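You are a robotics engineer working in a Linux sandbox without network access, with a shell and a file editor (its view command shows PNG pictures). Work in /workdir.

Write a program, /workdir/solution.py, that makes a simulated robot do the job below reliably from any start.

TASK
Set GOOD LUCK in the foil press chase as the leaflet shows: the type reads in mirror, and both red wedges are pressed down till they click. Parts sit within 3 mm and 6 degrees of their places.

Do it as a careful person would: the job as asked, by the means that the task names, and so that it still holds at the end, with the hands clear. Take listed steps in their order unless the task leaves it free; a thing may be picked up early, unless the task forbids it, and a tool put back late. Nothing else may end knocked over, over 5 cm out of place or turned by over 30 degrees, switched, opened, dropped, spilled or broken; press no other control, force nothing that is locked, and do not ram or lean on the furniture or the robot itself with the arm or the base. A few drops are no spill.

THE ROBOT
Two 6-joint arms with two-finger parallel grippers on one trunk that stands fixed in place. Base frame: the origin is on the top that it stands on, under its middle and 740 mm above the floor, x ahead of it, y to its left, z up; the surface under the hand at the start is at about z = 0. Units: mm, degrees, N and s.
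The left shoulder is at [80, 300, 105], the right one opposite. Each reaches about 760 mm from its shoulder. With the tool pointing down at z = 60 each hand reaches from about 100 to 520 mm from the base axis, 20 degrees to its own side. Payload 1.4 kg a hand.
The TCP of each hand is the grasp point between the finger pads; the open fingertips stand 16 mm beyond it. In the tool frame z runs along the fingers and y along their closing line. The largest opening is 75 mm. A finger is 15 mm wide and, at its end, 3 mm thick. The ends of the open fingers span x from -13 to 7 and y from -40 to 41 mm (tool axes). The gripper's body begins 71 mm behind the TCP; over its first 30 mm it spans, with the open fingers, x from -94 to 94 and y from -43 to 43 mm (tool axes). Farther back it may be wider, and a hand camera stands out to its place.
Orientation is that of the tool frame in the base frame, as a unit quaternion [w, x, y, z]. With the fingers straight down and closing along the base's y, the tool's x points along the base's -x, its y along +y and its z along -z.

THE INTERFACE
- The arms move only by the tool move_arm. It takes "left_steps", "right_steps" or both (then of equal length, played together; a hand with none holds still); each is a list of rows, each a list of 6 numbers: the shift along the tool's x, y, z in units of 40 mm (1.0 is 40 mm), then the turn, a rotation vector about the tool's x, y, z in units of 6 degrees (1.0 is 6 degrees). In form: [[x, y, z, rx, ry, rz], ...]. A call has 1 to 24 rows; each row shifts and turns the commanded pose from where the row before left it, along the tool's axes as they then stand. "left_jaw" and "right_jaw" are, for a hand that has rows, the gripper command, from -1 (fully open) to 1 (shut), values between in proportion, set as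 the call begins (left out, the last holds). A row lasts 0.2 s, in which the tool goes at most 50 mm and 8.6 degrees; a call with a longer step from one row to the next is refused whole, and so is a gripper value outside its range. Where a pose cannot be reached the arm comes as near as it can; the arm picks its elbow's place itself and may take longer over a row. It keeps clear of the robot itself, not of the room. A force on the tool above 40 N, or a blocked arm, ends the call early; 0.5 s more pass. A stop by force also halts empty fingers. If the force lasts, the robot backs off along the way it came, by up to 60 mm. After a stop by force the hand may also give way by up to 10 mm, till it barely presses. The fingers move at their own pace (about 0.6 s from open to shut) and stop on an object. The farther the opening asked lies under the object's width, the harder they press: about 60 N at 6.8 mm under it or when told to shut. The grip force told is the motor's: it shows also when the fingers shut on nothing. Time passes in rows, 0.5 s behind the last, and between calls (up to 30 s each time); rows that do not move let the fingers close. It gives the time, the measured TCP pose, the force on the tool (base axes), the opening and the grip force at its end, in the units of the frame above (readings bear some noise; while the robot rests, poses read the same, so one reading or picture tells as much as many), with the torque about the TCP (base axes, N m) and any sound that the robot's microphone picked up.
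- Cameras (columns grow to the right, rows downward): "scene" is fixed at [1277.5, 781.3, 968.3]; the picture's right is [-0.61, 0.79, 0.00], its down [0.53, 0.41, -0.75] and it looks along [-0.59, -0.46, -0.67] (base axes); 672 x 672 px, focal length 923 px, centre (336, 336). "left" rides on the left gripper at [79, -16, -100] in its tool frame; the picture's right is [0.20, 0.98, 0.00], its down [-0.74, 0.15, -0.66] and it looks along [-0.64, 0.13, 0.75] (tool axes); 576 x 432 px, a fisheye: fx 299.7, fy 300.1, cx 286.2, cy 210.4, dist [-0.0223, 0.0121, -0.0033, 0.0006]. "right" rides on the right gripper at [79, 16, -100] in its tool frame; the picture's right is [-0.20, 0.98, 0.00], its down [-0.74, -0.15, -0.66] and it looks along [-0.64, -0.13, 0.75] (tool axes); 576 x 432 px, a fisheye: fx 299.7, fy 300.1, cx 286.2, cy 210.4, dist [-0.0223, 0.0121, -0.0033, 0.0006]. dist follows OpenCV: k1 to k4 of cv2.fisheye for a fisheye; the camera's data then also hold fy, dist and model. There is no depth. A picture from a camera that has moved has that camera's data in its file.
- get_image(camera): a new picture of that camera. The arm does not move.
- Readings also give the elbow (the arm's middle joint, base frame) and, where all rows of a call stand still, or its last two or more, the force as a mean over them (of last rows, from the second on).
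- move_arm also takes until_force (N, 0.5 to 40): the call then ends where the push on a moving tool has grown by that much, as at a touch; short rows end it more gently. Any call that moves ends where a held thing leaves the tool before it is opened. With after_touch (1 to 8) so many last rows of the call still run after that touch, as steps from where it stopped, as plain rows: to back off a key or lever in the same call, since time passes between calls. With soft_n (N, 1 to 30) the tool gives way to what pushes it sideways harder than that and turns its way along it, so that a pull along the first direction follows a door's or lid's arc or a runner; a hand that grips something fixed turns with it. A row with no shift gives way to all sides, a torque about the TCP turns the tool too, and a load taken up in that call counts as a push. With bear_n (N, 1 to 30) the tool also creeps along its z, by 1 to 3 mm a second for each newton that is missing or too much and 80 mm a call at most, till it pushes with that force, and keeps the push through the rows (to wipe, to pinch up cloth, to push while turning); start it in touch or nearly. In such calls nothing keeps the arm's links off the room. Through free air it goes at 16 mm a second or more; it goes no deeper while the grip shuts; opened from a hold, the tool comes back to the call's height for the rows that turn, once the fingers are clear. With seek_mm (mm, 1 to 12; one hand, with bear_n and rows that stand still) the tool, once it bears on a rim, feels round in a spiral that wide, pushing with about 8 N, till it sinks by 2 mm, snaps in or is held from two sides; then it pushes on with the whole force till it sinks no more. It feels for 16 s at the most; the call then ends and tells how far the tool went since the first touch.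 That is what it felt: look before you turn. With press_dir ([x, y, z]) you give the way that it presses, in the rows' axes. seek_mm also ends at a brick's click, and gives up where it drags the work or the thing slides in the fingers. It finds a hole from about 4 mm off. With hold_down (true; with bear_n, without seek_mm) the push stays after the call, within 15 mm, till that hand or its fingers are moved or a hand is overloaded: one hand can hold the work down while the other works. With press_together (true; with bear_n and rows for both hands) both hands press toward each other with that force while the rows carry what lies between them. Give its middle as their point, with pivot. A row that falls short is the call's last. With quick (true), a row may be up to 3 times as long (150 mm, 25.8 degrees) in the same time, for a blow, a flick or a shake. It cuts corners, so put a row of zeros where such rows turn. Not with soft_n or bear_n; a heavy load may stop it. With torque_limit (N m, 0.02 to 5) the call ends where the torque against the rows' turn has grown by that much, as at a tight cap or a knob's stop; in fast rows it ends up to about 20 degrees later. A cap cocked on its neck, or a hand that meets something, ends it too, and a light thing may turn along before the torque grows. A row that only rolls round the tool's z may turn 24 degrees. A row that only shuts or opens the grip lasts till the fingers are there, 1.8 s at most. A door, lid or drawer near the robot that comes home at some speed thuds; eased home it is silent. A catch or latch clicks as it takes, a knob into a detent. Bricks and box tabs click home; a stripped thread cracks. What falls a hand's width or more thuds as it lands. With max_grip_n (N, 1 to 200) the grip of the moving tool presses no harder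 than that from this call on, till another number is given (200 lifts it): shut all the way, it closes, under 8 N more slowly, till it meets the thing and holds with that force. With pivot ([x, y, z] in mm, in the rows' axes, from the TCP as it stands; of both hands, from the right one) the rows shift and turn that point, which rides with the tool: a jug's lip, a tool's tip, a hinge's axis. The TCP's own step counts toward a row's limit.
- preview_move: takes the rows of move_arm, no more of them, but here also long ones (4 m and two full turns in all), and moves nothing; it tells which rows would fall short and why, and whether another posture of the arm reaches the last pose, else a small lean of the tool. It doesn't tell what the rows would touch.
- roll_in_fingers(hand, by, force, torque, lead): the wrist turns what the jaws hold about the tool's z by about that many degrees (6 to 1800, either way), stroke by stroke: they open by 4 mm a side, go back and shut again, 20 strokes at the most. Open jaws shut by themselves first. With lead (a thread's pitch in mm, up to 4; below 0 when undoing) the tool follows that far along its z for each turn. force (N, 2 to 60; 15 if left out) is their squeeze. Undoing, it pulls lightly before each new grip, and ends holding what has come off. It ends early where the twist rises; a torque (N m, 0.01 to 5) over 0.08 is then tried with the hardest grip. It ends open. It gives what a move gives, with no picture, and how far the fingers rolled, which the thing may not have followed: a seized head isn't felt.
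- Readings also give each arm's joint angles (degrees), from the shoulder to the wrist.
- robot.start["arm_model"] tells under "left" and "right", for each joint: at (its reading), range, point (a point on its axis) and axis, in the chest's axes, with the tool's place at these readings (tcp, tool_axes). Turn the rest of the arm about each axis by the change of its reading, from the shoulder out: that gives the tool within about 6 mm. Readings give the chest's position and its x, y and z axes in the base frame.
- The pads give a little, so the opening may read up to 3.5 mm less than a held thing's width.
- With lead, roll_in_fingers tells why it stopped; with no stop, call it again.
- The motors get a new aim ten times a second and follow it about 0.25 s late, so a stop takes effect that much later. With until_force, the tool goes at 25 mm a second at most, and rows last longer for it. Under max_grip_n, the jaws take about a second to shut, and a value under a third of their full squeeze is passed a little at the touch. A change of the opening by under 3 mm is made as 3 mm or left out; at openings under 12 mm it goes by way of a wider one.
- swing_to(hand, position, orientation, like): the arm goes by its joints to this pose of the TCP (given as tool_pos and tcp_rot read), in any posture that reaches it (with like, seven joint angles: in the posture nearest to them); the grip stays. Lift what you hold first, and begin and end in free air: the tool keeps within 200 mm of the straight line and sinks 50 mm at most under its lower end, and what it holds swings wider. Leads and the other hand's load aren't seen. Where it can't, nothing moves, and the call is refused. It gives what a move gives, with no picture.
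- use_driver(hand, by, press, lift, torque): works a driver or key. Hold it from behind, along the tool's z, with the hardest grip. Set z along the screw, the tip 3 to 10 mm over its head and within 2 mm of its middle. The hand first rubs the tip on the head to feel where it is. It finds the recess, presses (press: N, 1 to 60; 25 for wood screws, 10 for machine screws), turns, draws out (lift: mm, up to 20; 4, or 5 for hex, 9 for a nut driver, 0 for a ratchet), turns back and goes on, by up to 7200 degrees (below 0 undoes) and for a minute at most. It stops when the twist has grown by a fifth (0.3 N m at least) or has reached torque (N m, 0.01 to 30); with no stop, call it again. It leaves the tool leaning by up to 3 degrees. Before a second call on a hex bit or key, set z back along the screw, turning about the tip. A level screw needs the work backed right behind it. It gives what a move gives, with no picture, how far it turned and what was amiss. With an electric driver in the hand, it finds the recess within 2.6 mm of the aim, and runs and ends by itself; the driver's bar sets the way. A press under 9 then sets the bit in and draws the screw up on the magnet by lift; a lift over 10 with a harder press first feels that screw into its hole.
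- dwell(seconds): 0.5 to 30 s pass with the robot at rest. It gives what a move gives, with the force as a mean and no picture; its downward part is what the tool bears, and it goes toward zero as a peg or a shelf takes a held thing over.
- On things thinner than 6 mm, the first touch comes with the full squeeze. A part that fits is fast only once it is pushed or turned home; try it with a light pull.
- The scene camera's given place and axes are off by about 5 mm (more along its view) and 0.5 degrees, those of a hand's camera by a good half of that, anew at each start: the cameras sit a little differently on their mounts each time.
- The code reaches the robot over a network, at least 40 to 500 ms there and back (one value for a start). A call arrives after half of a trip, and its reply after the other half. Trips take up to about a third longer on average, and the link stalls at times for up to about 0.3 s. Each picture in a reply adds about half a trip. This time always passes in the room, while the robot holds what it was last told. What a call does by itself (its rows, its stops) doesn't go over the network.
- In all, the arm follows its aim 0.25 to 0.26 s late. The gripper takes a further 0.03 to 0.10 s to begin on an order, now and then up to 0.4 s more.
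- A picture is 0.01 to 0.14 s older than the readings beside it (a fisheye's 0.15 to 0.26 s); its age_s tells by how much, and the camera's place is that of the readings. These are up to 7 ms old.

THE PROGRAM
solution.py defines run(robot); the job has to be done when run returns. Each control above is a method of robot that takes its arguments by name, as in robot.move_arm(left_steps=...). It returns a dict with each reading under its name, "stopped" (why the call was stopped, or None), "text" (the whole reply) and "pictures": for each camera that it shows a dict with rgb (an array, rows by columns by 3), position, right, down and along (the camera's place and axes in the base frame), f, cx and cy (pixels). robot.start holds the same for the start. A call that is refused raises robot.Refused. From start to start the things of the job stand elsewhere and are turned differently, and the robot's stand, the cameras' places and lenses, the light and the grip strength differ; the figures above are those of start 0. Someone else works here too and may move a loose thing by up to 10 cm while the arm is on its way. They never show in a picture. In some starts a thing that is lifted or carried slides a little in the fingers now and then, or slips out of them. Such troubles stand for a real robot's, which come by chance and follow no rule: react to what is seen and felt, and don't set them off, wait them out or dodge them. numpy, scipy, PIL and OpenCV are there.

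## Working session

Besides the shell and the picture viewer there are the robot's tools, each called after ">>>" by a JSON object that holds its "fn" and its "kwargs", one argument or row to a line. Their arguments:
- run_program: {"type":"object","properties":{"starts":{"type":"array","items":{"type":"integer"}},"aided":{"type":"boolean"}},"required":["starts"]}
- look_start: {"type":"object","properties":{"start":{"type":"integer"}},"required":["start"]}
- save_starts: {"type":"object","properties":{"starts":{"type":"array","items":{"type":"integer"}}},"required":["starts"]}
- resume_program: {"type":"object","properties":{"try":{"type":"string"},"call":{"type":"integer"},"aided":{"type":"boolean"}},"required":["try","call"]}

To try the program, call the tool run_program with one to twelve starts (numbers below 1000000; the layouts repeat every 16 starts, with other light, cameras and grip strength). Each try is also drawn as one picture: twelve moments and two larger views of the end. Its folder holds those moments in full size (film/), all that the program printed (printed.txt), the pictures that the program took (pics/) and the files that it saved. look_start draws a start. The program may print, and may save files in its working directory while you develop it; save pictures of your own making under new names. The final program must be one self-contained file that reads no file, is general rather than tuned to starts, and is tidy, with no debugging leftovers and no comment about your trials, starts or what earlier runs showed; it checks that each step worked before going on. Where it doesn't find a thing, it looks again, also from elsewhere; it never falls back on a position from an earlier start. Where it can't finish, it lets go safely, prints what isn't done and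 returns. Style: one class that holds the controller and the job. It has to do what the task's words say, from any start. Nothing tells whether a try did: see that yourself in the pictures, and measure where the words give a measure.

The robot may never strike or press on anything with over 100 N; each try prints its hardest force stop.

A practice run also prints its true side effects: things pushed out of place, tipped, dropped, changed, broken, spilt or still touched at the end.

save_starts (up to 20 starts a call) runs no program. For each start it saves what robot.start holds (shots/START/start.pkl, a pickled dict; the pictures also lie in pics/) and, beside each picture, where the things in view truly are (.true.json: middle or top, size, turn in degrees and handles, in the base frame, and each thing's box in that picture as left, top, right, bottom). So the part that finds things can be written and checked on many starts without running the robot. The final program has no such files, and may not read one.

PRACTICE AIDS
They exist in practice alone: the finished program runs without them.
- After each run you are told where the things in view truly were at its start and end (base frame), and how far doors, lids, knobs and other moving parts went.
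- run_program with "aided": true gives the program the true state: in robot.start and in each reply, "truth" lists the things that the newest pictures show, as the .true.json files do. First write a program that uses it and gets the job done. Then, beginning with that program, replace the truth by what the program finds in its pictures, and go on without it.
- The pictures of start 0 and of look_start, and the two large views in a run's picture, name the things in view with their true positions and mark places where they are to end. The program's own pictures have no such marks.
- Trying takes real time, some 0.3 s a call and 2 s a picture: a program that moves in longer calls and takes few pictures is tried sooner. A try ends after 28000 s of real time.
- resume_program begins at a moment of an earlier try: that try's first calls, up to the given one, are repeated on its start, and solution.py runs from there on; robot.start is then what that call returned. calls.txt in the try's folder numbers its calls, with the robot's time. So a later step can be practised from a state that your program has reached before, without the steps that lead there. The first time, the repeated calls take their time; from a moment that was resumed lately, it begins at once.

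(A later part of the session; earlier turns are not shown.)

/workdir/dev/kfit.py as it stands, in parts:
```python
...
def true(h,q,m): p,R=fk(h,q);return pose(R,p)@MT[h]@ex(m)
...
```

```bash
cd /workdir && cat src/e_state.py src/f_motion.py
```

```text
class TypeSetter:
    """Keeps a map of the bench, works the arms and sets the type."""

    def __init__(self, robot):
        self.robot, self.reply = robot, robot.start
        self.command = {hand: self.reading(hand) for hand in SIDE}
        self.joints = {hand: solve(hand, self.command[hand]) for hand in SIDE}
        self.pictured = dict(self.joints)
        self.mount = dict(MOUNT)
        self.jaw = {hand: self.reply[hand + "_opening"] for hand in SIDE}
        self.held = {hand: None for hand in SIDE}
        self.chase = self.leaflet = None
        self.parts, self.views, self.sounds = [], {}, []
        self.outlook, self.scanned, self.working = {}, np.zeros(len(BENCH), bool), None
        self.random = np.random.default_rng(0)
        # One Kalman filter holds the errors of the arms and of the scene camera, and the things' places.
        self.state, self.covariance = np.zeros(0), np.zeros((0, 0))
        self.slots = {hand: self.add_states(ERROR_MEANS, ERROR_SIZES) for hand in SIDE}
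        self.slots["scene"] = self.add_states(np.zeros(6), [5, 5, 12, 0.5, 0.5, 0.5])
        for hand in SIDE:
            self.learn(lambda errors: true_frames(hand, self.joints[hand], errors)[3, :3, 3], self.slots[hand],
                       self.command[hand][:3, 3], 5 ** 2 * np.eye(3))

    # ------------------------------------------------------------ the map

    def add_states(self, values, sizes):
        slots = len(self.state) + np.arange(len(values))
        self.state = np.r_[self.state, values]
        self.covariance = np.pad(self.covariance, (0, len(values)))
        self.covariance[slots, slots] = np.square(sizes)
        return slots

    def learn(self, predict, slots, measured, noise, limit=np.inf):
        """Takes in a measurement, unless it surprises by more than the limit."""
        state, across = self.state, self.covariance[:, slots]
        for _ in range(3):
            value, jacobian = slopes(predict, state[slots])
            news = measured - value + jacobian @ (state - self.state)[slots]
            weight = np.linalg.inv(jacobian @ across[slots] @ jacobian.T + noise)
            state = self.state + across @ jacobian.T @ weight @ news
        if news @ weight @ news > limit:
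            return False
        self.state = state
        self.covariance = self.covariance - across @ jacobian.T @ weight @ jacobian @ across.T
        return True

    def loosen(self, hand):
        """The joints' play is known the less, the farther they have turned since the last picture."""
        slots = self.slots[hand][PLAY]
        kept = np.exp(-np.abs(self.joints[hand] - self.pictured[hand]) / 6 - 0.03)
        self.state[slots] *= kept
        self.covariance[slots] *= kept[:, None]
        self.covariance[:, slots] *= kept
        self.covariance[slots, slots] += (1 - kept ** 2) * ERROR_SIZES[PLAY] ** 2
        self.pictured[hand] = self.joints[hand]

    def errors(self, hand):
        return self.state[self.slots[hand]]

    def reading(self, hand):
        w, x, y, z = self.reply[hand + "_tcp_rot"]
        pose = shift(*self.reply[hand + "_tool_pos"])
        pose[:3, :3] = Rotation.from_quat([x, y, z, w]).as_matrix()
        return pose

    def tool(self, hand):
        """Where the tool truly is."""
        return true_frames(hand, self.joints[hand], self.errors(hand))[3]

    def new_thing(self, name, shape, pose):
        thing = Record(name=name, shape=shape, slots=self.add_states(np.zeros(3), np.zeros(3)), seen=None, seat=None)
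        self.lay(thing, pose)
        return thing

    def lay(self, thing, pose, doubt=100.0):
        """Notes that a thing lies on the bench at about this pose."""
        thing.where = "bench"
        thing.face, self.state[thing.slots] = place_of(thing.shape, pose)
        self.covariance[thing.slots] = self.covariance[:, thing.slots] = 0
        self.covariance[thing.slots, thing.slots] = doubt ** 2

    def pose_of(self, thing):
        if thing.where == "bench":
            return lying(thing.shape, thing.face, self.state[thing.slots])
        return (self.pose_of(self.chase) if thing.where == "chase" else self.tool(thing.where)) @ thing.local

    def middle_of(self, thing):
        return carry(self.pose_of(thing), thing.shape.middle)

    # ------------------------------------------------------------ looking

    def camera_pose(self, view, errors):
        if view.camera == "scene":
            return view.read @ twist(errors)
        return true_frames(view.camera, view.joints, errors)[3] @ self.mount[view.camera]

    def take_view(self, camera, picture=None):
        view = self.views[camera] = make_view(picture or self.robot.get_image(camera=camera)["pictures"][camera])
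        view.camera, view.read = camera, view.pose
        if camera in SIDE:
            view.joints = self.joints[camera] = solve(camera, view.read @ invert(MOUNT[camera]))
            view.fingers = fingers_shape(self.reply[camera + "_opening"])
            self.loosen(camera)
        self.aim(view)
        for hand in SIDE:
            if hand != camera:
                frames = true_frames(hand, self.joints[hand], self.errors(hand))
                cover_balls(view, arm_balls(frames, hand_balls(hand, self.jaw[hand])))
        return view

    def aim(self, view):
        """Gives a view the camera's pose as it is now known, and what stands in its way."""
        view.pose = self.camera_pose(view, self.state[self.slots[view.camera]])
        view.blockers = [(np.eye(4), POLE[:1] + TURRETS)]
        if view.camera in SIDE:
            view.blockers.append((view.pose @ invert(self.mount[view.camera]), view.fingers.solids))

    def neighbours(self, thing, point):
        things = self.parts + [self.chase, self.leaflet]
        return [(self.pose_of(other), other.shape.solids) for other in things if other and other is not thing
                and (other.shape.kind == "leaflet" or np.linalg.norm((self.middle_of(other) - point)[:2]) < 200)]

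    def find_fingers(self, view):
        """Finds how the camera sits on the gripper, from the outline of the fingers."""
        hand = view.camera
        tool = view.pose @ invert(MOUNT[hand])
        poses = [shift(*depth * view.pose[:3, 2]) @ tool for depth in range(-9, 10, 3)]
        fit = best_fit(view, view.fingers, poses, 9, (3, 3, 4, 0.25, 0.25, 0.25), (), tool)
        if fit and fit.quality > 0.7:
            self.mount[hand] = invert(fit.pose) @ view.pose
            self.aim(view)
            self.outlook[hand] = cv2.erode(view.clear & 1 - silhouette(view, fit.pose, view.fingers.solids),
                                           np.ones((31, 31)), borderValue=0)

    def note(self, view, thing, fit, limit=np.inf):
        """Learns from where a view shows a thing on the bench."""
        seen_from, middle = view.pose, carry(fit.pose, thing.shape.middle)
        sight = np.r_[middle - view.pose[:3, 3], 0, 0, 0]
        range_error, sizes = {"chase": (0.001, [0.1] * 3 + [0.08] * 3), "leaflet": (0.01, [2] * 3 + [0.7] * 3),
                              "bar": (0.03, [0.7] * 3 + [3, 3, 0.5])}.get(thing.shape.kind, (0.015, [0.4] * 3 + [3, 3, 1]))
        noise = fit.covariance + np.diag(np.square(sizes)) + range_error ** 2 * np.outer(sight, sight)

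        def miss(values):
            pose = seen_from @ invert(self.camera_pose(view, values[:-3])) @ lying(thing.shape, thing.face, values[-3:])
            return untwist(about(-middle, pose @ invert(fit.pose)))

        taken = self.learn(miss, np.r_[self.slots[view.camera], thing.slots], np.zeros(6), noise, limit)
        self.aim(view)
        return taken

    def doubt(self, view, thing):
        """How far a thing may show from where it is expected: three shifts and three turns."""
        slots = np.r_[self.slots[view.camera], thing.slots]
        middle, back = self.middle_of(thing), invert(self.pose_of(thing))

        def miss(values):
            pose = view.pose @ invert(self.camera_pose(view, values[:-3])) @ lying(thing.shape, thing.face, values[-3:])
            return untwist(about(-middle, pose @ back))

        jacobian = slopes(miss, self.state[slots])[1]
        return np.sqrt(np.diag(jacobian @ self.covariance[np.ix_(slots, slots)] @ jacobian.T))

    def track(self, view, thing):
        """Looks for a thing where it was. A part that is plainly gone is struck off the map."""
        pose, shape, middle = self.pose_of(thing), thing.shape, self.middle_of(thing)
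        others = self.neighbours(thing, middle)
        edges = visible_edges(view, shape, pose, others)
        is_part = shape.kind not in ("chase", "leaflet")
        if edges.share < (0.6 if is_part else 0.25) or (is_part and not in_range(view, middle)):
            return
        doubt = self.doubt(view, thing)
        turns = np.arange(-1, 1.01, 0.25) * 2.5 * doubt[5] if doubt[5] > 1 else [0]
        poses = [about(middle, turn(Z, angle)) @ pose for angle in turns]
        fit = thing.name != "block" and best_fit(view, shape, poses, 3 * doubt[:3].max() + 3,
                                                 2 * doubt + [2, 2, 2, 0.5, 0.5, 3], others, pose)
        if fit and (shape.kind != "type" or edges.share < 0.9 or reads_as(view, thing.name, fit.pose)):
            thing.seen = view
            if not self.note(view, thing, fit, 30 if is_part else 80) and is_part:
                self.lay(thing, fit.pose)
                self.note(view, thing, fit)
        elif is_part and edges.share > 0.9:
            self.parts = [part for part in self.parts if part is not thing]

    def discover(self, view):
        """Adds the parts that a view shows and the map lacks."""
        covers = [(self.pose_of(thing), thing.shape.solids) for thing in [self.chase, self.leaflet] + self.parts
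                  if thing and (thing.where != "bench" or thing.seen is view or thing.shape.kind in ("chase", "leaflet"))]
        for kind, point in find_spots(view, covers + [(np.eye(4), PLATES)]):
            near = [part for part in self.parts if part.where == "bench" and part.shape.kind == kind
                    and np.linalg.norm(self.middle_of(part) - point) < (75 if kind == "bar" else 20)]
            if any(part.seen is view for part in near):
                continue
            others = self.neighbours(near[0] if near else None, point)
            found = recognise(view, kind, point, (10, 10, 5, 1, 1, 10), others)
            if found and found[1].share > 0.8:
                name, fit = found
                self.parts = [part for part in self.parts if all(part is not old for old in near)]
                self.parts.append(self.new_thing(name, SHAPES[name], fit.pose))
                self.parts[-1].seen = view
                self.note(view, self.parts[-1], fit)
            elif kind in ("type", "wedge") and not near:
                self.parts.append(self.new_thing("block", SHAPES["block"], shift(*point[:2])))
                self.lay(self.parts[-1], shift(*point[:2]), 5)

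    def find_held(self, view):
        """Measures how a held part sits between the fingers."""
        part, tool = self.held[view.camera], view.pose @ invert(self.mount[view.camera])
        poses = [tool @ about(PAD * Z, turn(Y, angle)) @ part.local for angle in range(-12, 13, 4)]
        fit = best_fit(view, part.shape, poses, 4, (3, 0.5, 1.5, 0.5, 4, 0.5), (), tool @ part.grip, axes=tool)
        if fit:
            part.local, part.seen = invert(tool) @ fit.pose, view

    def look(self, hand, thorough=True):
        """Takes a picture with a hand's camera and brings the map up to date."""
        view = self.take_view(hand)
        if self.held[hand]:
            self.find_held(view)
        self.track(view, self.chase)
        if thorough:
            self.track(view, self.leaflet)
            for part in sorted(self.parts, key=lambda part: np.linalg.norm(self.middle_of(part) - view.pose[:3, 3])):
                if part.where == "bench":
                    self.track(view, part)
            self.discover(view)
            self.scanned |= self.shown(hand, self.tool(hand)) > 0.3
        return view

    # ------------------------------------------------------------ moving

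    def take_reply(self, reply):
        self.reply = reply
        self.joints = {hand: solve(hand, self.reading(hand)) for hand in SIDE}
        self.sounds.append(str(reply.get("sound")))

    def send(self, hand, poses, step=40.0, rest=1, **options):
        """Leads the commanded pose through these poses, given as they read. Tells why it stopped, if it did."""
        path = [self.command[hand]]
        for pose in poses:
            start, whole = path[-1], untwist(invert(path[-1]) @ pose)
            count = int(max(np.linalg.norm(whole[:3]) / step, np.linalg.norm(whole[3:]) / min(8, step / 2))) + 1
            path += [start @ twist(whole * (i + 1) / count) for i in range(count)]
        path += [path[-1]] * rest
        for first in range(0, len(path) - 1, 24):
            piece = path[first:first + 25]
            rows = [(untwist(invert(a) @ b) / [40, 40, 40, 6, 6, 6]).tolist() for a, b in zip(piece, piece[1:])]
            self.take_reply(self.robot.move_arm(**{hand + "_steps": rows}, **options))
            self.command[hand] = piece[-1]
            if self.reply["stopped"]:
                self.command[hand] = self.reading(hand)
                return self.reply["stopped"]
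        return None

    def set_jaw(self, hand, opening):
        self.jaw[hand] = opening
        self.send(hand, [], rest=1, **{hand + "_jaw": float(1 - 2 * opening / WIDEST)})

    def read_as(self, hand, pose):
        """What the tool reads when it is truly at this pose."""
        joints = joints_to_read(hand, pose, self.errors(hand))
        if leeway(joints) < -1:
            raise RuntimeError("out of reach")
        return arm_frames(hand, joints)[3]

    def room(self, hand, without=None, parked=False):
        """What an arm has to keep clear of, each with its margin."""
        other = "left" if hand == "right" else "right"
        joints = joints_to_read(other, aimed(other, *PARKED), self.errors(other)) if parked else self.joints[other]
        balls = arm_balls(true_frames(other, joints, self.errors(other)), hand_balls(other, WIDEST)[:25])
        sideways = [self.middle_of(part)[1] for part in self.parts if part.name != "block"] + [0]
        walls = [(0, 0, 1, -1.5), (1, 0, 0, 110), (0, -1, 0, max(480, max(sideways) + 170)),
                 (0, 1, 0, max(480, 170 - min(sideways)))]
        planes = [np.tile(wall, (8, 1)) for wall in walls]
        groups = [(np.eye(4), POLE + TURRETS, 12), (np.eye(4), PLATES, 0)]
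        for thing in self.parts + [self.chase, self.leaflet]:
            if thing and thing is not without and thing.where not in SIDE:
                margin = {"chase": 0.8, "leaflet": 12}.get(thing.shape.kind, 2.5 if thing.where == "bench" else 0.6)
                groups.append((self.pose_of(thing), thing.shape.solids, margin))
        for pose, solids, margin in groups:
            planes += [np.resize(body.planes, (8, 4)) @ invert(pose) - [0, 0, 0, margin] for body in solids]
        return Record(planes=np.array(planes), balls=balls + [0, 0, 0, 20])

    def clearance_at(self, hand, joints, tool_balls, room):
        return clearance(arm_balls(true_frames(hand, joints, self.errors(hand)), tool_balls), room)

    def sweep(self, hand, start, goal):
        """Joint angles from start to goal, a row apart, along which the tool's height changes evenly."""
        ends = [arm_frames(hand, joints)[3] for joints in (start, goal)]
        length, angle = gap(*ends)
        count = int(max(length / 30, angle / 7, np.abs(goal - start).max() / 7)) + 1
        path = []
        for share in np.linspace(0, 1, count + 1)[1:]:
            joints = start + share * (goal - start)
            pose = arm_frames(hand, joints)[3]
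            pose[2, 3] = (1 - share) * ends[0][2, 3] + share * ends[1][2, 3]
            path.append(solve(hand, pose) if leeway(solve(hand, pose)) > 2 else joints)
        return path

    def find_path(self, hand, goal):
        """A free way from here to a pose, as joint angles."""
        balls, room, errors = hand_balls(hand, max(self.jaw[hand], 25)), self.room(hand), self.errors(hand)
        if self.held[hand]:
            corners = self.held[hand].shape.solids[0].corners
            points = np.unique([a + share * (b - a) for a in corners for b in corners[:2] for share in (0, 0.3, 0.7)], axis=0)
            balls = np.r_[balls, carry_balls(self.held[hand].local, np.c_[points, np.zeros(len(points))])]
        here = self.tool(hand)
        stops = [here, goal] + [above(pose, height) for pose in (here, goal) for height in (20, 50)]
        swings = [self.joints[hand][0], solve(hand, goal)[0]]
        stops += [aimed(hand, self.random.uniform(min(swings) - 20, max(swings) + 20), *self.random.uniform(
            (170, 80, -110, -20), (400, 170, 110, 20))) for _ in range(70)]
        nodes = joints_to_read(hand, np.array(stops), errors)
        nodes[0] = self.joints[hand]
        if leeway(nodes[1]) < 0:
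            raise RuntimeError("out of reach")
        spare = [self.clearance_at(hand, joints, balls, room) if i < 2 or leeway(joints) > 3 else -1
                 for i, joints in enumerate(nodes)]
        kept = [i for i in range(len(nodes)) if i < 2 or spare[i] > 8]
        lengths = np.linalg.norm((nodes[kept, None] - nodes[kept]) * [1.5, 1.5, 1.2, 1, 1, 0.6], axis=-1) + 3
        legs = {}
        for _ in range(400):
            total, before = dijkstra(lengths, indices=1, return_predecessors=True)
            if not np.isfinite(total[0]):
                break
            chain = [0]
            while chain[-1] != 1:
                chain.append(before[chain[-1]])
            for a, b in zip(chain, chain[1:]):
                if (a, b) not in legs:
                    legs[a, b] = self.sweep(hand, nodes[kept[a]], nodes[kept[b]])
                    wanted = [min(7, spare[kept[a]] - 1)] + [7] * len(legs[a, b])
                    if any(self.clearance_at(hand, joints, balls, room) < least
                           for joints, least in zip(legs[a, b][:-1], wanted)):
                        lengths[a, b] = lengths[b, a] = 0
                        break
            else:
                return [joints for leg in zip(chain, chain[1:]) for joints in legs[leg]]
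        raise RuntimeError("no free way")

    def travel(self, hand, goal, opening=None):
        """Takes a hand through free air to a pose; the other one is parked first."""
        self.park("left" if hand == "right" else "right")
        self.working = hand
        self.drive(hand, goal, opening)

    def park(self, hand):
        if gap(self.tool(hand), aimed(hand, *PARKED))[0] > 40:
            self.drive(hand, aimed(hand, *PARKED))

    def drive(self, hand, goal, opening=None):
        poses = [arm_frames(hand, joints)[3] for joints in self.find_path(hand, goal)]
        stopped = self.send(hand, poses, 48, rest=2)
        length, angle = gap(self.reading(hand), poses[-1])
        if stopped or length > 8 or angle > 3:
            self.command[hand] = self.reading(hand)
            raise RuntimeError(stopped or "the arm fell short")
        if opening and opening != self.jaw[hand]:
            self.set_jaw(hand, opening)
```

```bash
cd /workdir && cat src/g_plan.py dev/t_plan.py dev/t_look.py dev/lib.py dev/show.py dev/exbase.py; ls runs/007_start12 runs/007_start12/film | head -50
```

```text
    # ------------------------------------------------------------ searching

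    def shown(self, hand, tool):
        """How well the hand's camera would show each point of the bench from this pose, from 0 to 1."""
        view = Record(**{**vars(self.views[hand]), "pose": tool @ self.mount[hand]})
        eye, leaflet = view.pose[:3, 3], invert(self.pose_of(self.leaflet))
        clear = sample(self.outlook[hand], pixels_of(view, np.eye(4), BENCH)[None], cv2.INTER_NEAREST)[0] > 0
        clear &= in_range(view, BENCH) & ~is_hidden(eye, BENCH, POLE[:1] + TURRETS, 5)
        clear &= ~is_hidden(carry(leaflet, eye), carry(leaflet, BENCH), LEAFLET.solids, 5)
        return clear * ((420 - np.linalg.norm(BENCH - eye, axis=1)) / 160).clip(0, 1)

    def survey(self, is_done, centre, spread=220.0, pictures=30):
        """Looks over the bench, from the centre outwards, until is_done() holds."""
        wanted = np.exp(-np.linalg.norm(BENCH - centre, axis=1) / spread)
        stands = [(hand, tool, self.shown(hand, tool)) for hand in self.outlook for tool in VIEWPOINTS[hand]]
        while stands and pictures and not is_done():
            doubtful = sum(np.linalg.norm(BENCH - self.middle_of(part), axis=1) < 30
                           for part in self.parts if part.name == "block")
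            worth = [shown @ (wanted * (1 + 10 * doubtful)) / (1 + np.abs(solve(hand, tool) - self.joints[hand]).max() / 200
                                                               + 0.5 * (hand != self.working))
                     for hand, tool, shown in stands]
            for index in np.argsort(worth)[::-1]:
                (hand, tool, shown), stands[index] = stands[index], None
                if self.is_free(hand, tool, WIDEST, self.room(hand, parked=True), 15, (0,)):
                    break
            else:
                break
            stands, pictures = [stand for stand in stands if stand], pictures - 1
            try:
                self.travel(hand, tool, WIDEST)
            except RuntimeError:
                continue
            self.look(hand)
            wanted *= 1 - 0.9 * shown
        return is_done()

    # ------------------------------------------------------------ planning

    def free_spots(self, part):
        """Places on the bench where a part may be put down to be taken afresh."""
        known = np.array([self.middle_of(thing) for thing in self.parts + [self.chase] if thing.name != "block"])
        room = self.room("left", without=part, parked=True)
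        room.planes = room.planes[1:]
        radius = np.linalg.norm(part.shape.size[:2]) / 2 + (10 if part.name == "bar" else 24)
        spots = [spot for spot in BENCH[self.scanned] if np.linalg.norm(known - spot, axis=1).min() < 160
                 and clearance(np.r_[spot[:2], 2, radius][None], room) > 0]
        chosen = [self.middle_of(part)]
        for spot in sorted(spots, key=lambda spot: np.linalg.norm(spot - known[-1])):
            if np.linalg.norm(np.array(chosen) - spot, axis=1).min() > 55 and len(chosen) < 22:
                chosen.append(spot)
        return chosen

    def is_free(self, hand, tool, opening, room, spare=0.0, heights=(0, 12, LIFT)):
        """Whether an arm keeps clear of everything at this pose and on the way down to it."""
        balls, errors = hand_balls(hand, opening), self.errors(hand)
        return all(self.clearance_at(hand, joints_to_read(hand, above(tool, height), errors), balls, room) > spare
                   for height in heights)

    def hold_costs(self, poses, grasps, usable, least, skew=0):
        """The cost of each hand and grasp at each of a part's poses; infinite where the joints can't."""
        tools = skewed(poses[:, None] @ grasps.poses[usable], skew)
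        lean = np.degrees(np.arccos(-tools[..., 2, 2].clip(-1, 1)))
        costs = np.full((len(poses), 2, len(usable)), np.inf)
        for side, hand in enumerate(SIDE):
            room = np.minimum(*(leeway(joints_to_read(hand, at, self.errors(hand))) for at in (tools, above(tools, LIFT))))
            cost = 6 + grasps.costs[usable] + (lean / 25) ** 2 + (14 - room).clip(0) / 4
            costs[:, side, usable] = np.where((room >= least) & (hand in self.outlook), cost, np.inf)
        return costs.reshape(len(poses), -1)

    def plan(self, part, seat, skew=0):
        """The next move that brings a part towards its seat, by way of the bench if need be.

        The part's poses and the holds on it form a graph, in which the cheapest chain is sought."""
        grasps, hands = list_grasps(part.name), list(SIDE)
        rooms = {hand: self.room(hand, without=part, parked=True) for hand in hands}
        seats = [self.pose_of(self.chase) @ seat @ turn(Z, yaw) for yaw in ((0, 180) if part.name in TWO_WAY else (0,))]
        poses = np.array([self.pose_of(part)] + seats)
        ends = len(poses)

        def hold(column):
            return hands[column // len(grasps.poses)], column % len(grasps.poses)

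        def fits(row, column):
            hand, index = hold(column)
            tool = skewed(poses[row] @ grasps.poses[index], 0 if row else skew)
            opening = grasps.widths[index] + (RELEASE if 0 < row < ends else GAPE + abs(skew) / 2)
            return self.is_free(hand, tool, opening, rooms[hand], 0.0 if row < ends else 0.5)

        costs = np.r_[self.hold_costs(poses[:1], grasps, grasps.on_face[part.face], 1.5, skew),
                      self.hold_costs(poses[1:], grasps, grasps.seating, 4)]
        for row, column in np.argwhere(np.isfinite(costs)):
            if not fits(row, column):
                costs[row, column] = np.inf
        if not np.isfinite(costs[0]).any():
            return None
        if not np.isfinite(costs[0] + costs[1:].min(0)).any():
            faces = sorted({0, part.face} | ({1, 2} if part.face == 5 else set()))
            traits = np.c_[grasps.poses[:, :3, :3].reshape(-1, 9).round(3) + 0.0, grasps.on_face[faces].T,
                           np.isfinite(costs).reshape(2 * ends, -1).T]
            distinct = np.isin(np.arange(len(traits)), np.unique(traits, axis=0, return_index=True)[1])
            for face, spot in product(faces, self.free_spots(part)):
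                rests = np.array([lying(part.shape, face, np.r_[spot[:2], yaw]) for yaw in range(0, 360, 15)])
                detour = np.linalg.norm(spot - self.middle_of(self.chase)) / 400
                costs = np.r_[costs, self.hold_costs(rests, grasps, grasps.on_face[face] & distinct, 7) + detour]
                poses = np.r_[poses, rests]
        for _ in range(300):
            links = cheapest_chain(costs, range(1, ends))
            if not links:
                return None
            faults = [link for link in links if link[0] >= ends and not fits(*link)]
            if not faults:
                hand, index = hold(links[0][1])
                return Record(hand=hand, grasp=grasps.poses[index], width=grasps.widths[index], skew=skew,
                              goal=poses[links[1][0]], seats=links[1][0] < ends, count=len(links) // 2)
            costs[faults[0]] = np.inf
        return None

from lib import *
import time
exec(''.join(open(f).read() for f in sorted(glob.glob('src/[e-g]_*.py'))))
CH={0:(449,165,180),1:(234,5,-90),2:(282,4,-90),3:(341,-220,-45),4:(286,-1,-90),5:(291,57,-90),6:(295,-198,-90),7:(285,91,-90),8:(286,42,-90),9:(281,6,-90),10:(272,0,-90),11:(407,-115,0),12:(284,0,-90),13:(447,159,180),14:(225,0,-90),15:(278,1,-90)}
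def setup(n):
    S=pickle.load(open(f'shots/{n}/start.pkl','rb'))
    class R: start=S
    J=TypeSetter(R);J.outlook=dict(left=1,right=1);J.scanned[:]=True
    J.chase=J.new_thing('chase',CHASE,shift(*CH[n][:2])@turn(Z,CH[n][2]));seen=[]
    for c in ('scene','left','right'):
        for t in json.load(open(f'shots/{n}/pics/000_{c}.true.json'))['things']:
            if t['centre'] in seen: continue
            seen.append(t['centre']);nm=truth_name(t)
            if nm=='leaflet':
                if not J.leaflet: J.leaflet=J.new_thing('leaflet',LEAFLET,shift(*t['centre'][:2])@turn(Z,t['yaw'])@shift(0,-96.5))
            else: J.parts.append(J.new_thing(nm,SHAPES[nm],truth_pose(t)))
    return J
if __name__=='__main__':
  for n in map(int,sys.argv[1:]):
    J=setup(n);out=[];t0=time.time();tot=0
    for name,seat in seats():
        c=[p for p in J.parts if p.name==name and p.where=='bench']
        if not c: out.append(name+':absent');continue
        p=c[0];s=name+':'
        for k in range(5):
            for skew in (0,15,-15,30,-30,42,-42):
                m=J.plan(p,seat,skew)
                if m: break
            if not m: s+=f'FAIL{J.middle_of(p)[:2].round()}';break
            T=J.pose_of(p)@m.grasp;tot+=1
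            s+=f"{m.hand[0]}{np.degrees(np.arcsin(T[2,0])):.0f}"+(f's{skew}' if skew else '')+' '
            if m.seats: break
            J.lay(p,m.goal)
        p.where='chase';p.local=seat;out.append(s)
    print(n,tot,round(time.time()-t0),'| '.join(out),flush=True)
from lib import *
import time
exec(open('src/e_state.py').read())
D=pickle.load(open(f'runs/{sys.argv[1]}_start12/log.pkl','rb'));L=D['log']
class Fake:
    start=D['start']
    def get_image(s,camera): return dict(pictures={camera:s.l['pic']})
r=Fake();J=TypeSetter(r)
v=J.take_view('scene',r.start['pictures']['scene'])
for n,S in (('chase',CHASE),('leaflet',LEAFLET)):
    f=find_fixture(v,S);t=J.new_thing(n,S,f.pose);setattr(J,n,t);J.note(v,t,f);print(n,J.state[t.slots])
for h in SIDE:
    v=J.take_view(h,r.start['pictures'][h]);print(J.find_fingers(v),untwist(invert(MOUNT[h])@J.mount[h]))
ims=[]
for i,l in enumerate(L):
    if l['cam']=='scene': continue
    r.l=l;J.reply=l['read']
    for h in SIDE: J.joints[h]=solve(h,J.reading(h))
    old=list(J.parts);t0=time.time();v=J.look(l['cam'])
    print(i,l['cam'],round(time.time()-t0,1),'C' if J.chase.seen is v else '-','L' if J.leaflet.seen is v else '-','seen',[p.name for p in J.parts if p.seen is v and any(p is o for o in old)],'new',[(p.name,p.face) for p in J.parts if not any(p is o for o in old)],'gone',[p.name for p in old if not any(p is o for o in J.parts)])
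    im=v.image.astype(np.uint8)[...,::-1].copy()
    for t in J.parts+[J.chase,J.leaflet]:
        for a in visible_edges(v,t.shape,J.pose_of(t)).pixels: cv2.circle(im,a.astype(int),1,(255,255,0) if t.seen is v else (0,0,255),-1)
    cv2.putText(im,str(i),(3,20),0,.7,(0,255,255));ims.append(im)
pickle.dump(ims,open('dev/ims.pkl','wb'))
for p in J.parts:
    t=min(l['truth'],key=lambda t:np.linalg.norm(J.middle_of(p)-t['centre']));print(p.name,p.face,J.state[p.slots],t['name'],J.state[p.slots]-np.r_[t['centre'][:2],t['yaw']])
print(J.state[J.chase.slots],J.state[J.leaflet.slots],J.errors('left'),J.errors('right'))
import glob,pickle,json,sys
sys.path.insert(0,'/workdir/dev')
from mont import mont
for _f in sorted(glob.glob('/workdir/src/[a-d]_*.py')): exec(compile(open(_f).read(),_f,'exec'))
np.set_printoptions(precision=2,suppress=True,linewidth=170)
def crop(view,pose,shape,r=50,s=4,draw=True,others=(),txt=None):
    c=pixels_of(view,pose,shape.middle);o=np.round(c-r).astype(int)
    M=np.float32([[s,0,(-o[0]+.5)*s-.5],[0,s,(-o[1]+.5)*s-.5]])
    im=cv2.warpAffine(view.image,M,(int(2*r*s),int(2*r*s)),flags=cv2.INTER_CUBIC).clip(0,255).astype(np.uint8)[:,:,::-1].copy()
    if draw:
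        for a in visible_edges(view,shape,pose,others).pixels: cv2.circle(im,tuple(np.round(((a-o+.5)*s-.5)*16).astype(int)),16,(255,255,0),-1,cv2.LINE_AA,4)
    if txt: cv2.putText(im,txt,(3,14),0,.5,(0,255,255))
    return im
def truth_name(t):
    n=t['name'].split();return n[1].upper() if n[0]=='letter' else n[-1]
def truth_pose(t):
    T=shift(*t['centre'][:2])@turn(Z,t['yaw'])
    return T@shift(10.5,0,7)@turn(Y,-90) if truth_name(t)=='wedge' and t['tilt']>45 else T
from lib import *
ims=pickle.load(open('dev/ims.pkl','rb'));cv2.imwrite('dev/m0.png',mont([ims[int(i)] for i in sys.argv[1:]],3))
import numpy as np, pickle
from scipy.spatial.transform import Rotation as Rot
def q2R(q): return Rot.from_quat([q[1],q[2],q[3],q[0]]).as_matrix()
DOWN=np.diag([-1.,1,-1])
def Rz(a): return Rot.from_euler('z',a,degrees=True).as_matrix()
def Ry(a): return Rot.from_euler('y',a,degrees=True).as_matrix()
def Rx(a): return Rot.from_euler('x',a,degrees=True).as_matrix()
SG={'left':1,'right':-1}
LO=np.array([-148,-88,2,-88,2,-118.]);HI=np.array([173,118,175,88,178,118.])
def fk(h,q,full=False):
    s=SG[h]
    R1=Rz(-s*q[0]); S=np.array([60,300*s,105.])+R1@[20,0,0]
    R2=R1@Ry(q[1]); E=S+R2@[0,0,264]
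    R3=R2@Ry(q[2]-90); F=E+R3@[245,0,60]
    R4=R3@Ry(q[3]-90); W=F+R4@[0,0,-74]
    R=R4@Rx(s*(q[4]-90))@Rz(s*q[5])@DOWN
    p=W+R@[44,0,166.25]
    return (p,R,[S,E,F,W]) if full else (p,R)
def ik(h,p,R,margin=0):
    s=SG[h]; W=np.array(p,float)-R@[44,0,166.25]-[60,300*s,105]
    az=np.degrees(np.arctan2(W[1],W[0])); L=Rz(-az)@R@DOWN
    a,b,c=Rot.from_matrix(L).as_euler('YXZ',degrees=True)
    F=np.array([np.hypot(W[0],W[1])-20,0,W[2]])-Ry(a)@[0,0,-74]
    d=np.hypot(F[0],F[2]); l2=np.hypot(245,60)
    ce=(d*d-264**2-l2**2)/(2*264*l2)
    if abs(ce)>1: return None
    e=np.arccos(ce); q2=np.degrees(np.arctan2(F[0],F[2])-np.arctan2(l2*np.sin(e),264+l2*np.cos(e)))
    q3=np.degrees(e+np.arctan2(60,245))
    q=np.array([-s*az,q2,q3,a-q2-q3+180,s*b+90,s*c])
    return q if np.all(q>=LO+margin) and np.all(q<=HI-margin) else None
def rows(p0,R0,p1,R1,step=40,ang=7):
    rv=Rot.from_matrix(R0.T@R1).as_rotvec()
    n=max(1,int(np.ceil(max(np.linalg.norm(p1-p0)/step,np.degrees(np.linalg.norm(rv))/ang))))
    out=[];R=R0
    for i in range(n):
        out.append([float(v) for v in list(R.T@(p1-p0)/n/40)+list(np.degrees(rv)/n/6)])
        R=R@Rot.from_rotvec(rv/n).as_matrix()
    return out
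class X:
    def __init__(s,robot):
        s.r=robot; s.last=robot.start; s.log=[]; s.moves=[]
        s.cmd={h:s.pose(h) for h in SG}
    def pose(s,h): return np.array(s.last[h+'_tool_pos']),q2R(s.last[h+'_tcp_rot'])
    def send(s,h,rs,**k):
        for i in range(0,len(rs),24):
            s.last=s.r.move_arm(**{h+'_steps':rs[i:i+24]},**k)
        p,R=s.pose(h); pc,Rc=s.cmd[h]
        s.moves.append((h,s.cmd[h],{a:b for a,b in s.last.items() if a!='truth'}))
        print('go',h,np.round(pc,1),'err',np.round(p-pc,1),np.round(np.degrees(Rot.from_matrix(R@Rc.T).as_rotvec()),1),s.last[h+'_wrist_force'],s.last[h+'_opening'],s.last['stopped'],s.last['clock'],s.last.get('sound',''))
    def line(s,h,p,R,step=40,**k):
        rs=rows(*s.cmd[h],np.array(p,float),R,step); s.cmd[h]=(np.array(p,float),R); s.send(h,rs,**k)
    def go(s,h,p,R,**k):
        q0=ik(h,*s.cmd[h],margin=-5);q1=ik(h,p,R,2)
        if q1 is None: print('no ik',h,p); return False
        n=int(np.abs(q1-q0).max()/5)+1; rs=[]; c=s.cmd[h]
        for i in range(1,n+1):
            d=fk(h,q0+(q1-q0)*i/n); rs+=rows(*c,*d); c=d
        s.cmd[h]=c; s.send(h,rs,**k); return True
    def pic(s,c,tag=None):
        r=s.r.get_image(camera=c); s.log.append(dict(cam=c,tag=tag,read={a:b for a,b in s.last.items() if a!='truth'},pic=r['pictures'][c],truth=r.get('truth'),cmd=dict(s.cmd))); return r
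    def save(s): pickle.dump(dict(log=s.log,moves=s.moves,start={a:b for a,b in s.r.start.items()}),open('log.pkl','wb'))
runs/007_start12:
calls.txt
film
film.png
log.pkl
pics
printed.txt
solution.py

runs/007_start12/film:
00_0s.png
01_22s.png
02_41s.png
03_54s.png
04_73s.png
05_94s.png
06_116s.png
07_141s.png
08_169s.png
09_194s.png
10_238s.png
11_272s.png
```

View /workdir/start0/pics/000_scene.png

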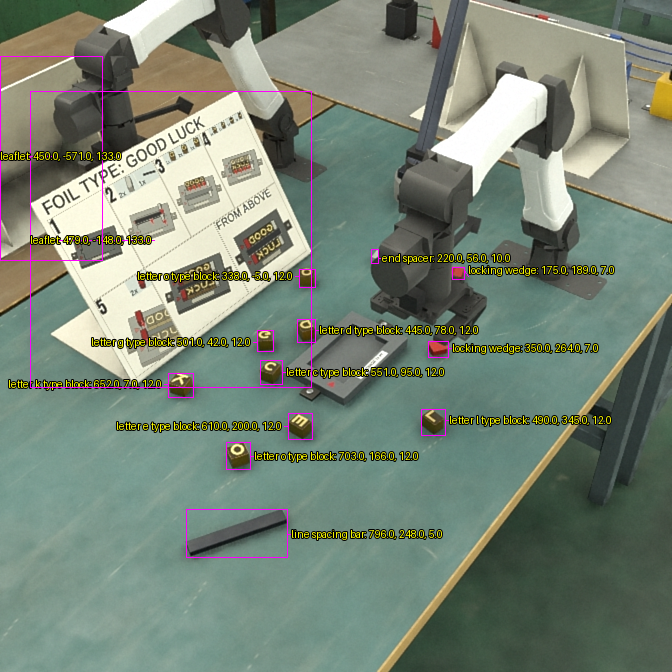

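```bash
cd /workdir && cat runs/007_start12/solution.py | head -80; cat dev/mont.py; python - <<'E'
import json
for n in range(16):
    seen=[]
    for c in ('scene','left','right'):
        for t in json.load(open(f'shots/{n}/pics/000_{c}.true.json'))['things']:
            if t['centre'] in [s['centre'] for s in seen]: continue
            seen.append(t)
    print(n,' '.join(f"{t['name'].split()[1] if t['name'].startswith('letter') else t['name'].split()[-1]}({t['centre'][0]:.0f},{t['centre'][1]:.0f},{t['yaw']:.0f})" for t in seen))
print(json.load(open(f'shots/0/pics/000_scene.true.json'))['things'][:14])
E
```

```text
import numpy as np, pickle
from scipy.spatial.transform import Rotation as Rot
def q2R(q): return Rot.from_quat([q[1],q[2],q[3],q[0]]).as_matrix()
DOWN=np.diag([-1.,1,-1])
def Rz(a): return Rot.from_euler('z',a,degrees=True).as_matrix()
def Ry(a): return Rot.from_euler('y',a,degrees=True).as_matrix()
def Rx(a): return Rot.from_euler('x',a,degrees=True).as_matrix()
SG={'left':1,'right':-1}
LO=np.array([-148,-88,2,-88,2,-118.]);HI=np.array([173,118,175,88,178,118.])
def fk(h,q,full=False):
    s=SG[h]
    R1=Rz(-s*q[0]); S=np.array([60,300*s,105.])+R1@[20,0,0]
    R2=R1@Ry(q[1]); E=S+R2@[0,0,264]
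    R3=R2@Ry(q[2]-90); F=E+R3@[245,0,60]
    R4=R3@Ry(q[3]-90); W=F+R4@[0,0,-74]
    R=R4@Rx(s*(q[4]-90))@Rz(s*q[5])@DOWN
    p=W+R@[44,0,166.25]
    return (p,R,[S,E,F,W]) if full else (p,R)
def ik(h,p,R,margin=0):
    s=SG[h]; W=np.array(p,float)-R@[44,0,166.25]-[60,300*s,105]
    az=np.degrees(np.arctan2(W[1],W[0])); L=Rz(-az)@R@DOWN
    a,b,c=Rot.from_matrix(L).as_euler('YXZ',degrees=True)
    F=np.array([np.hypot(W[0],W[1])-20,0,W[2]])-Ry(a)@[0,0,-74]
    d=np.hypot(F[0],F[2]); l2=np.hypot(245,60)
    ce=(d*d-264**2-l2**2)/(2*264*l2)
    if abs(ce)>1: return None
    e=np.arccos(ce); q2=np.degrees(np.arctan2(F[0],F[2])-np.arctan2(l2*np.sin(e),264+l2*np.cos(e)))
    q3=np.degrees(e+np.arctan2(60,245))
    q=np.array([-s*az,q2,q3,a-q2-q3+180,s*b+90,s*c])
    return q if np.all(q>=LO+margin) and np.all(q<=HI-margin) else None
def rows(p0,R0,p1,R1,step=40,ang=7):
    rv=Rot.from_matrix(R0.T@R1).as_rotvec()
    n=max(1,int(np.ceil(max(np.linalg.norm(p1-p0)/step,np.degrees(np.linalg.norm(rv))/ang))))
    out=[];R=R0
    for i in range(n):
        out.append([float(v) for v in list(R.T@(p1-p0)/n/40)+list(np.degrees(rv)/n/6)])
        R=R@Rot.from_rotvec(rv/n).as_matrix()
    return out
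class X:
    def __init__(s,robot):
        s.r=robot; s.last=robot.start; s.log=[]; s.moves=[]
        s.cmd={h:s.pose(h) for h in SG}
    def pose(s,h): return np.array(s.last[h+'_tool_pos']),q2R(s.last[h+'_tcp_rot'])
    def send(s,h,rs,**k):
        for i in range(0,len(rs),24):
            s.last=s.r.move_arm(**{h+'_steps':rs[i:i+24]},**k)
        p,R=s.pose(h); pc,Rc=s.cmd[h]
        s.moves.append((h,s.cmd[h],{a:b for a,b in s.last.items() if a!='truth'}))
        print('go',h,np.round(pc,1),'err',np.round(p-pc,1),np.round(np.degrees(Rot.from_matrix(R@Rc.T).as_rotvec()),1),s.last[h+'_wrist_force'],s.last[h+'_opening'],s.last['stopped'],s.last['clock'],s.last.get('sound',''))
    def line(s,h,p,R,step=40,**k):
        rs=rows(*s.cmd[h],np.array(p,float),R,step); s.cmd[h]=(np.array(p,float),R); s.send(h,rs,**k)
    def go(s,h,p,R,**k):
        q0=ik(h,*s.cmd[h],margin=-5);q1=ik(h,p,R,2)
        if q1 is None: print('no ik',h,p); return False
        n=int(np.abs(q1-q0).max()/5)+1; rs=[]; c=s.cmd[h]
        for i in range(1,n+1):
            d=fk(h,q0+(q1-q0)*i/n); rs+=rows(*c,*d); c=d
        s.cmd[h]=c; s.send(h,rs,**k); return True
    def pic(s,c,tag=None):
        r=s.r.get_image(camera=c); s.log.append(dict(cam=c,tag=tag,read={a:b for a,b in s.last.items() if a!='truth'},pic=r['pictures'][c],truth=r.get('truth'),cmd=dict(s.cmd))); return r
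    def save(s): pickle.dump(dict(log=s.log,moves=s.moves,start={a:b for a,b in s.r.start.items()}),open('log.pkl','wb'))
def run(robot):
    x=X(robot)
    T=robot.start['truth']
    for h in ('left','right'):
        s=SG[h]
        x.go(h,[300,200*s,100],Rz(-20*s)@DOWN)
        for t in sorted(T,key=lambda t:t['centre'][0]):
            c=np.array(t['centre'])
            if t['name']=='leaflet' or c[1]*s<-5 or (h=='right' and c[1]>-5): continue
            az=np.degrees(np.arctan2(c[1]-300*s,c[0]-60)); n=0
            for roll in (-95,0,95,-50,50):
                for lean in (12,0,-15,-30):
                    R=Rz(az+roll)@Ry(lean)@DOWN
                    cam=Rz(az+roll)@np.array([-25,0,0]) if lean>-10 else Rz(az+roll)@np.array([-20,0,0])
                    p=np.array([c[0],c[1],55])+R@[-25,0,0]
                    if ik(h,p,R,5) is None or (p+R@[-105,0,0])[0]>470: continue
                    r=robot.preview_move(**{h+'_steps':rows(*x.cmd[h],p,R,4000,700)})
                    x.go(h,p,R); x.pic(h,t['name']); n+=1
                    if np.linalg.norm(x.pose(h)[0]-p)>4: x.cmd[h]=x.pose(h)
import cv2,numpy as np,sys
def mont(ims,cols):
    h=max(i.shape[0] for i in ims);w=max(i.shape[1] for i in ims)
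    rows=(len(ims)+cols-1)//cols
    o=np.zeros((rows*h,cols*w,3),np.uint8)
    for k,i in enumerate(ims):
        o[k//cols*h:k//cols*h+i.shape[0],k%cols*w:k%cols*w+i.shape[1]]=i
    return o
0 bar(796,248,-29) spacer(299,209,18) g(501,42,-46) o(703,166,-119) o(338,-5,-145) d(445,78,150) spacer(220,56,100) l(490,345,-11) c(551,95,-80) k(652,7,-165) wedge(175,189,-71) wedge(350,264,55) leaflet(479,-148,180) e(610,200,180) leaflet(450,-571,0)
1 bar(338,232,-6) spacer(340,-314,30) o(312,132,108) o(137,110,176) d(387,-148,-97) spacer(349,5,83) l(138,173,-34) u(108,-31,-105) c(304,385,88) k(264,137,-112) wedge(316,-144,-35) wedge(352,75,108) t(260,-220,-94) e(200,160,-90) leaflet(557,-31,-97)
2 bar(153,199,23) spacer(143,-279,-128) g(384,130,94) o(202,130,-171) o(149,82,-154) d(192,-320,-116) spacer(150,-17,-30) l(346,175,-51) u(228,-121,82) c(420,1,31) k(234,343,-16) wedge(411,-81,122) wedge(408,-288,159) t(310,-220,-94) e(250,160,-90) leaflet(589,-33,-85)
3 bar(204,118,-29) spacer(449,-510,30) g(308,-87,57) o(112,-30,-150) o(466,-347,-165) d(619,-521,-119) spacer(460,-158,-2) l(162,-111,34) u(555,-245,-148) c(497,-187,-74) k(352,-57,169) wedge(707,-346,90) wedge(473,-560,-27) t(516,-361,-49) e(205,-134,-45) leaflet(528,56,-52)
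4 bar(396,107,-113) spacer(396,-4,131) g(275,236,126) o(159,38,-68) o(408,-172,-121) d(199,179,-172) spacer(329,-351,-62) l(412,341,-129) u(75,-100,82) c(227,390,118) k(358,283,129) wedge(382,-255,-71) wedge(470,-304,-70) t(310,-220,-94) e(250,160,-90) leaflet(584,68,-98)
5 bar(435,276,-69) spacer(461,-74,178) g(332,164,-175) o(432,89,-143) o(428,19,-8) d(450,152,134) spacer(323,-114,35) l(130,30,-72) u(180,-312,-125) c(343,306,-61) k(208,275,107) wedge(383,105,79) wedge(376,16,32) t(310,-170,-94) e(250,210,-90) leaflet(605,23,-97)
6 bar(126,-69,91) spacer(373,-320,-36) g(330,-336,103) o(300,166,-97) o(217,-102,-66) d(261,-463,83) spacer(142,-241,-102) l(391,-147,-136) u(442,-254,-41) c(138,68,83) k(204,-37,148) wedge(426,-374,112) wedge(199,-548,119) t(310,-420,-94) leaflet(611,-250,-78) e(250,-40,-90)
7 bar(424,496,-135) spacer(414,-17,5) g(154,171,-42) o(412,124,-165) d(335,-30,-80) spacer(243,-208,147) l(418,245,2) u(165,-199,5) c(361,242,175) k(284,392,56) wedge(423,58,58) wedge(408,191,66) e(250,260,-90) t(310,-120,-94) leaflet(572,133,-93)
8 bar(126,181,173) spacer(305,-271,123) g(384,-1,-71) o(420,396,61) o(375,163,-89) d(179,101,161) spacer(109,-169,-147) l(223,355,104) u(310,-89,169) c(365,388,105) k(354,260,20) wedge(174,-180,-24) wedge(400,-119,19) t(310,-170,-94) e(250,210,-90) leaflet(610,58,-90)
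9 bar(300,310,-39) spacer(405,-100,138) g(421,309,90) o(150,22,-2) o(403,-355,93) d(149,87,-24) spacer(280,-296,39) l(95,151,24) u(422,-195,-52) c(156,225,83) k(482,220,-47) wedge(188,150,11) wedge(279,-139,61) t(310,-220,-94) e(250,160,-90) leaflet(596,-89,-91)
10 bar(154,209,66) spacer(235,-243,-150) g(462,-47,-24) o(378,-13,-111) o(306,-333,-131) d(81,-58,113) spacer(410,-297,-148) l(425,-1,88) u(369,-130,-48) c(405,118,6) k(189,1,-166) wedge(240,-133,167) wedge(194,-194,21) t(310,-220,-94) e(250,160,-90) leaflet(610,50,-86)
11 bar(178,-62,-174) spacer(466,-27,-71) g(194,-144,-107) o(390,-17,-51) o(337,-9,-87) d(611,-202,-56) spacer(665,-62,-62) l(302,-203,14) u(480,-264,45) c(165,1,-120) k(415,-266,82) wedge(541,-19,99) wedge(560,-119,-54) leaflet(472,169,8) e(240,-150,0) t(620,-90,-4)
12 bar(194,108,-89) spacer(258,-254,103) g(123,125,86) o(380,276,-63) o(336,-297,175) d(226,-138,38) spacer(305,143,33) l(226,-210,-44) u(392,-2,-164) c(139,198,-12) k(223,328,-169) wedge(378,-102,116) wedge(352,-193,171) t(310,-220,-94) e(250,160,-90) leaflet(554,3,-83)
13 bar(589,315,-9) spacer(309,220,20) g(514,72,160) o(449,331,-107) o(471,287,73) d(230,323,87) spacer(307,115,172) l(659,187,104) u(65,123,-174) c(753,182,179) k(711,153,99) wedge(113,43,131) wedge(137,183,-154) leaflet(440,-133,171) t(230,140,176) e(610,200,180)
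14 bar(349,146,-41) spacer(371,-109,-30) o(403,-10,-4) o(138,2,105) d(356,-356,-68) spacer(139,-90,17) l(251,-168,-148) u(424,-295,-10) c(145,104,-117) k(258,325,90) wedge(244,-353,-91) wedge(372,-57,-69) t(260,-220,-94) e(200,160,-90) leaflet(562,49,-97)
15 bar(115,16,54) spacer(279,-355,-145) g(412,287,-77) o(393,-88,-145) o(394,216,-173) d(280,-165,86) spacer(351,-273,1) l(434,103,174) u(487,-214,141) c(359,-9,8) k(108,131,-48) wedge(439,-11,-115) wedge(313,148,-155) t(310,-220,-94) e(250,160,-90) leaflet(577,70,-89)
[{'name': 'line spacing bar', 'centre': [796.0, 248.0, 5.0], 'size': [129.0, 18.0, 10.0], 'yaw': -29.0, 'tilt': 0, 'foot_top_z': [0.0, 10.0], 'box': [186, 509, 287, 557]}, {'name': 'end spacer', 'centre': [299.0, 209.0, 10.0], 'size': [12.0, 25.0, 19.0], 'yaw': 18.0, 'tilt': 0, 'foot_top_z': [0.0, 19.0]}, {'name': 'letter g type block', 'centre': [501.0, 42.0, 12.0], 'size': [22.0, 25.0, 23.0], 'yaw': -46.0, 'tilt': 0, 'foot_top_z': [0.0, 23.0], 'box': [257, 330, 273, 351]}, {'name': 'letter o type block', 'centre': [703.0, 166.0, 12.0], 'size': [23.0, 25.0, 23.0], 'yaw': -119.0, 'tilt': 0, 'foot_top_z': [0.0, 23.0], 'box': [226, 442, 250, 469]}, {'name': 'letter o type block', 'centre': [338.0, -5.0, 12.0], 'size': [23.0, 25.0, 23.0], 'yaw': -145.0, 'tilt': 0, 'foot_top_z': [0.0, 23.0], 'box': [299, 269, 315, 287]}, {'name': 'letter d type block', 'centre': [445.0, 78.0, 12.0], 'size': [21.0, 25.0, 23.0], 'yaw': 150.0, 'tilt': 0, 'foot_top_z': [0.0, 23.0], 'box': [297, 319, 315, 342]}, {'name': 'end spacer', 'centre': [220.0, 56.0, 10.0], 'size': [12.0, 25.0, 19.0], 'yaw': 100.0, 'tilt': 0, 'foot_top_z': [0.0, 19.0], 'box': [371, 249, 378, 263]}, {'name': 'letter l type block', 'centre': [490.0, 345.0, 12.0], 'size': [20.0, 25.0, 23.0], 'yaw': -11.0, 'tilt':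 0, 'foot_top_z': [0.0, 23.0], 'box': [421, 409, 445, 435]}, {'name': 'letter c type block', 'centre': [551.0, 95.0, 12.0], 'size': [22.0, 25.0, 23.0], 'yaw': -80.0, 'tilt': 0, 'foot_top_z': [0.0, 23.0], 'box': [260, 360, 282, 384]}, {'name': 'letter k type block', 'centre': [652.0, 7.0, 12.0], 'size': [24.0, 25.0, 23.0], 'yaw': -165.0, 'tilt': 0, 'foot_top_z': [0.0, 23.0], 'box': [168, 373, 193, 397]}, {'name': 'locking wedge', 'centre': [175.0, 189.0, 7.0], 'size': [14.0, 25.0, 21.0], 'yaw': -71.0, 'tilt': 90, 'foot_top_z': [0.0, 14.0], 'box': [452, 267, 464, 279]}, {'name': 'locking wedge', 'centre': [350.0, 264.0, 7.0], 'size': [14.0, 25.0, 21.0], 'yaw': 55.0, 'tilt': 90, 'foot_top_z': [0.0, 14.0], 'box': [428, 341, 448, 357]}, {'name': 'leaflet', 'centre': [479.0, -148.0, 133.0], 'size': [420.0, 193.0, 265.0], 'yaw': 180.0, 'tilt': 0, 'foot_top_z': [0.0, 265.0], 'box': [30, 91, 311, 387]}, {'name': 'letter e type block', 'centre': [610.0, 200.0, 12.0], 'size': [20.0, 25.0, 23.0], 'yaw': 180.0, 'tilt': 0, 'foot_top_z': [0.0, 23.0], 'box': [288, 413, 312, 439]}]
```

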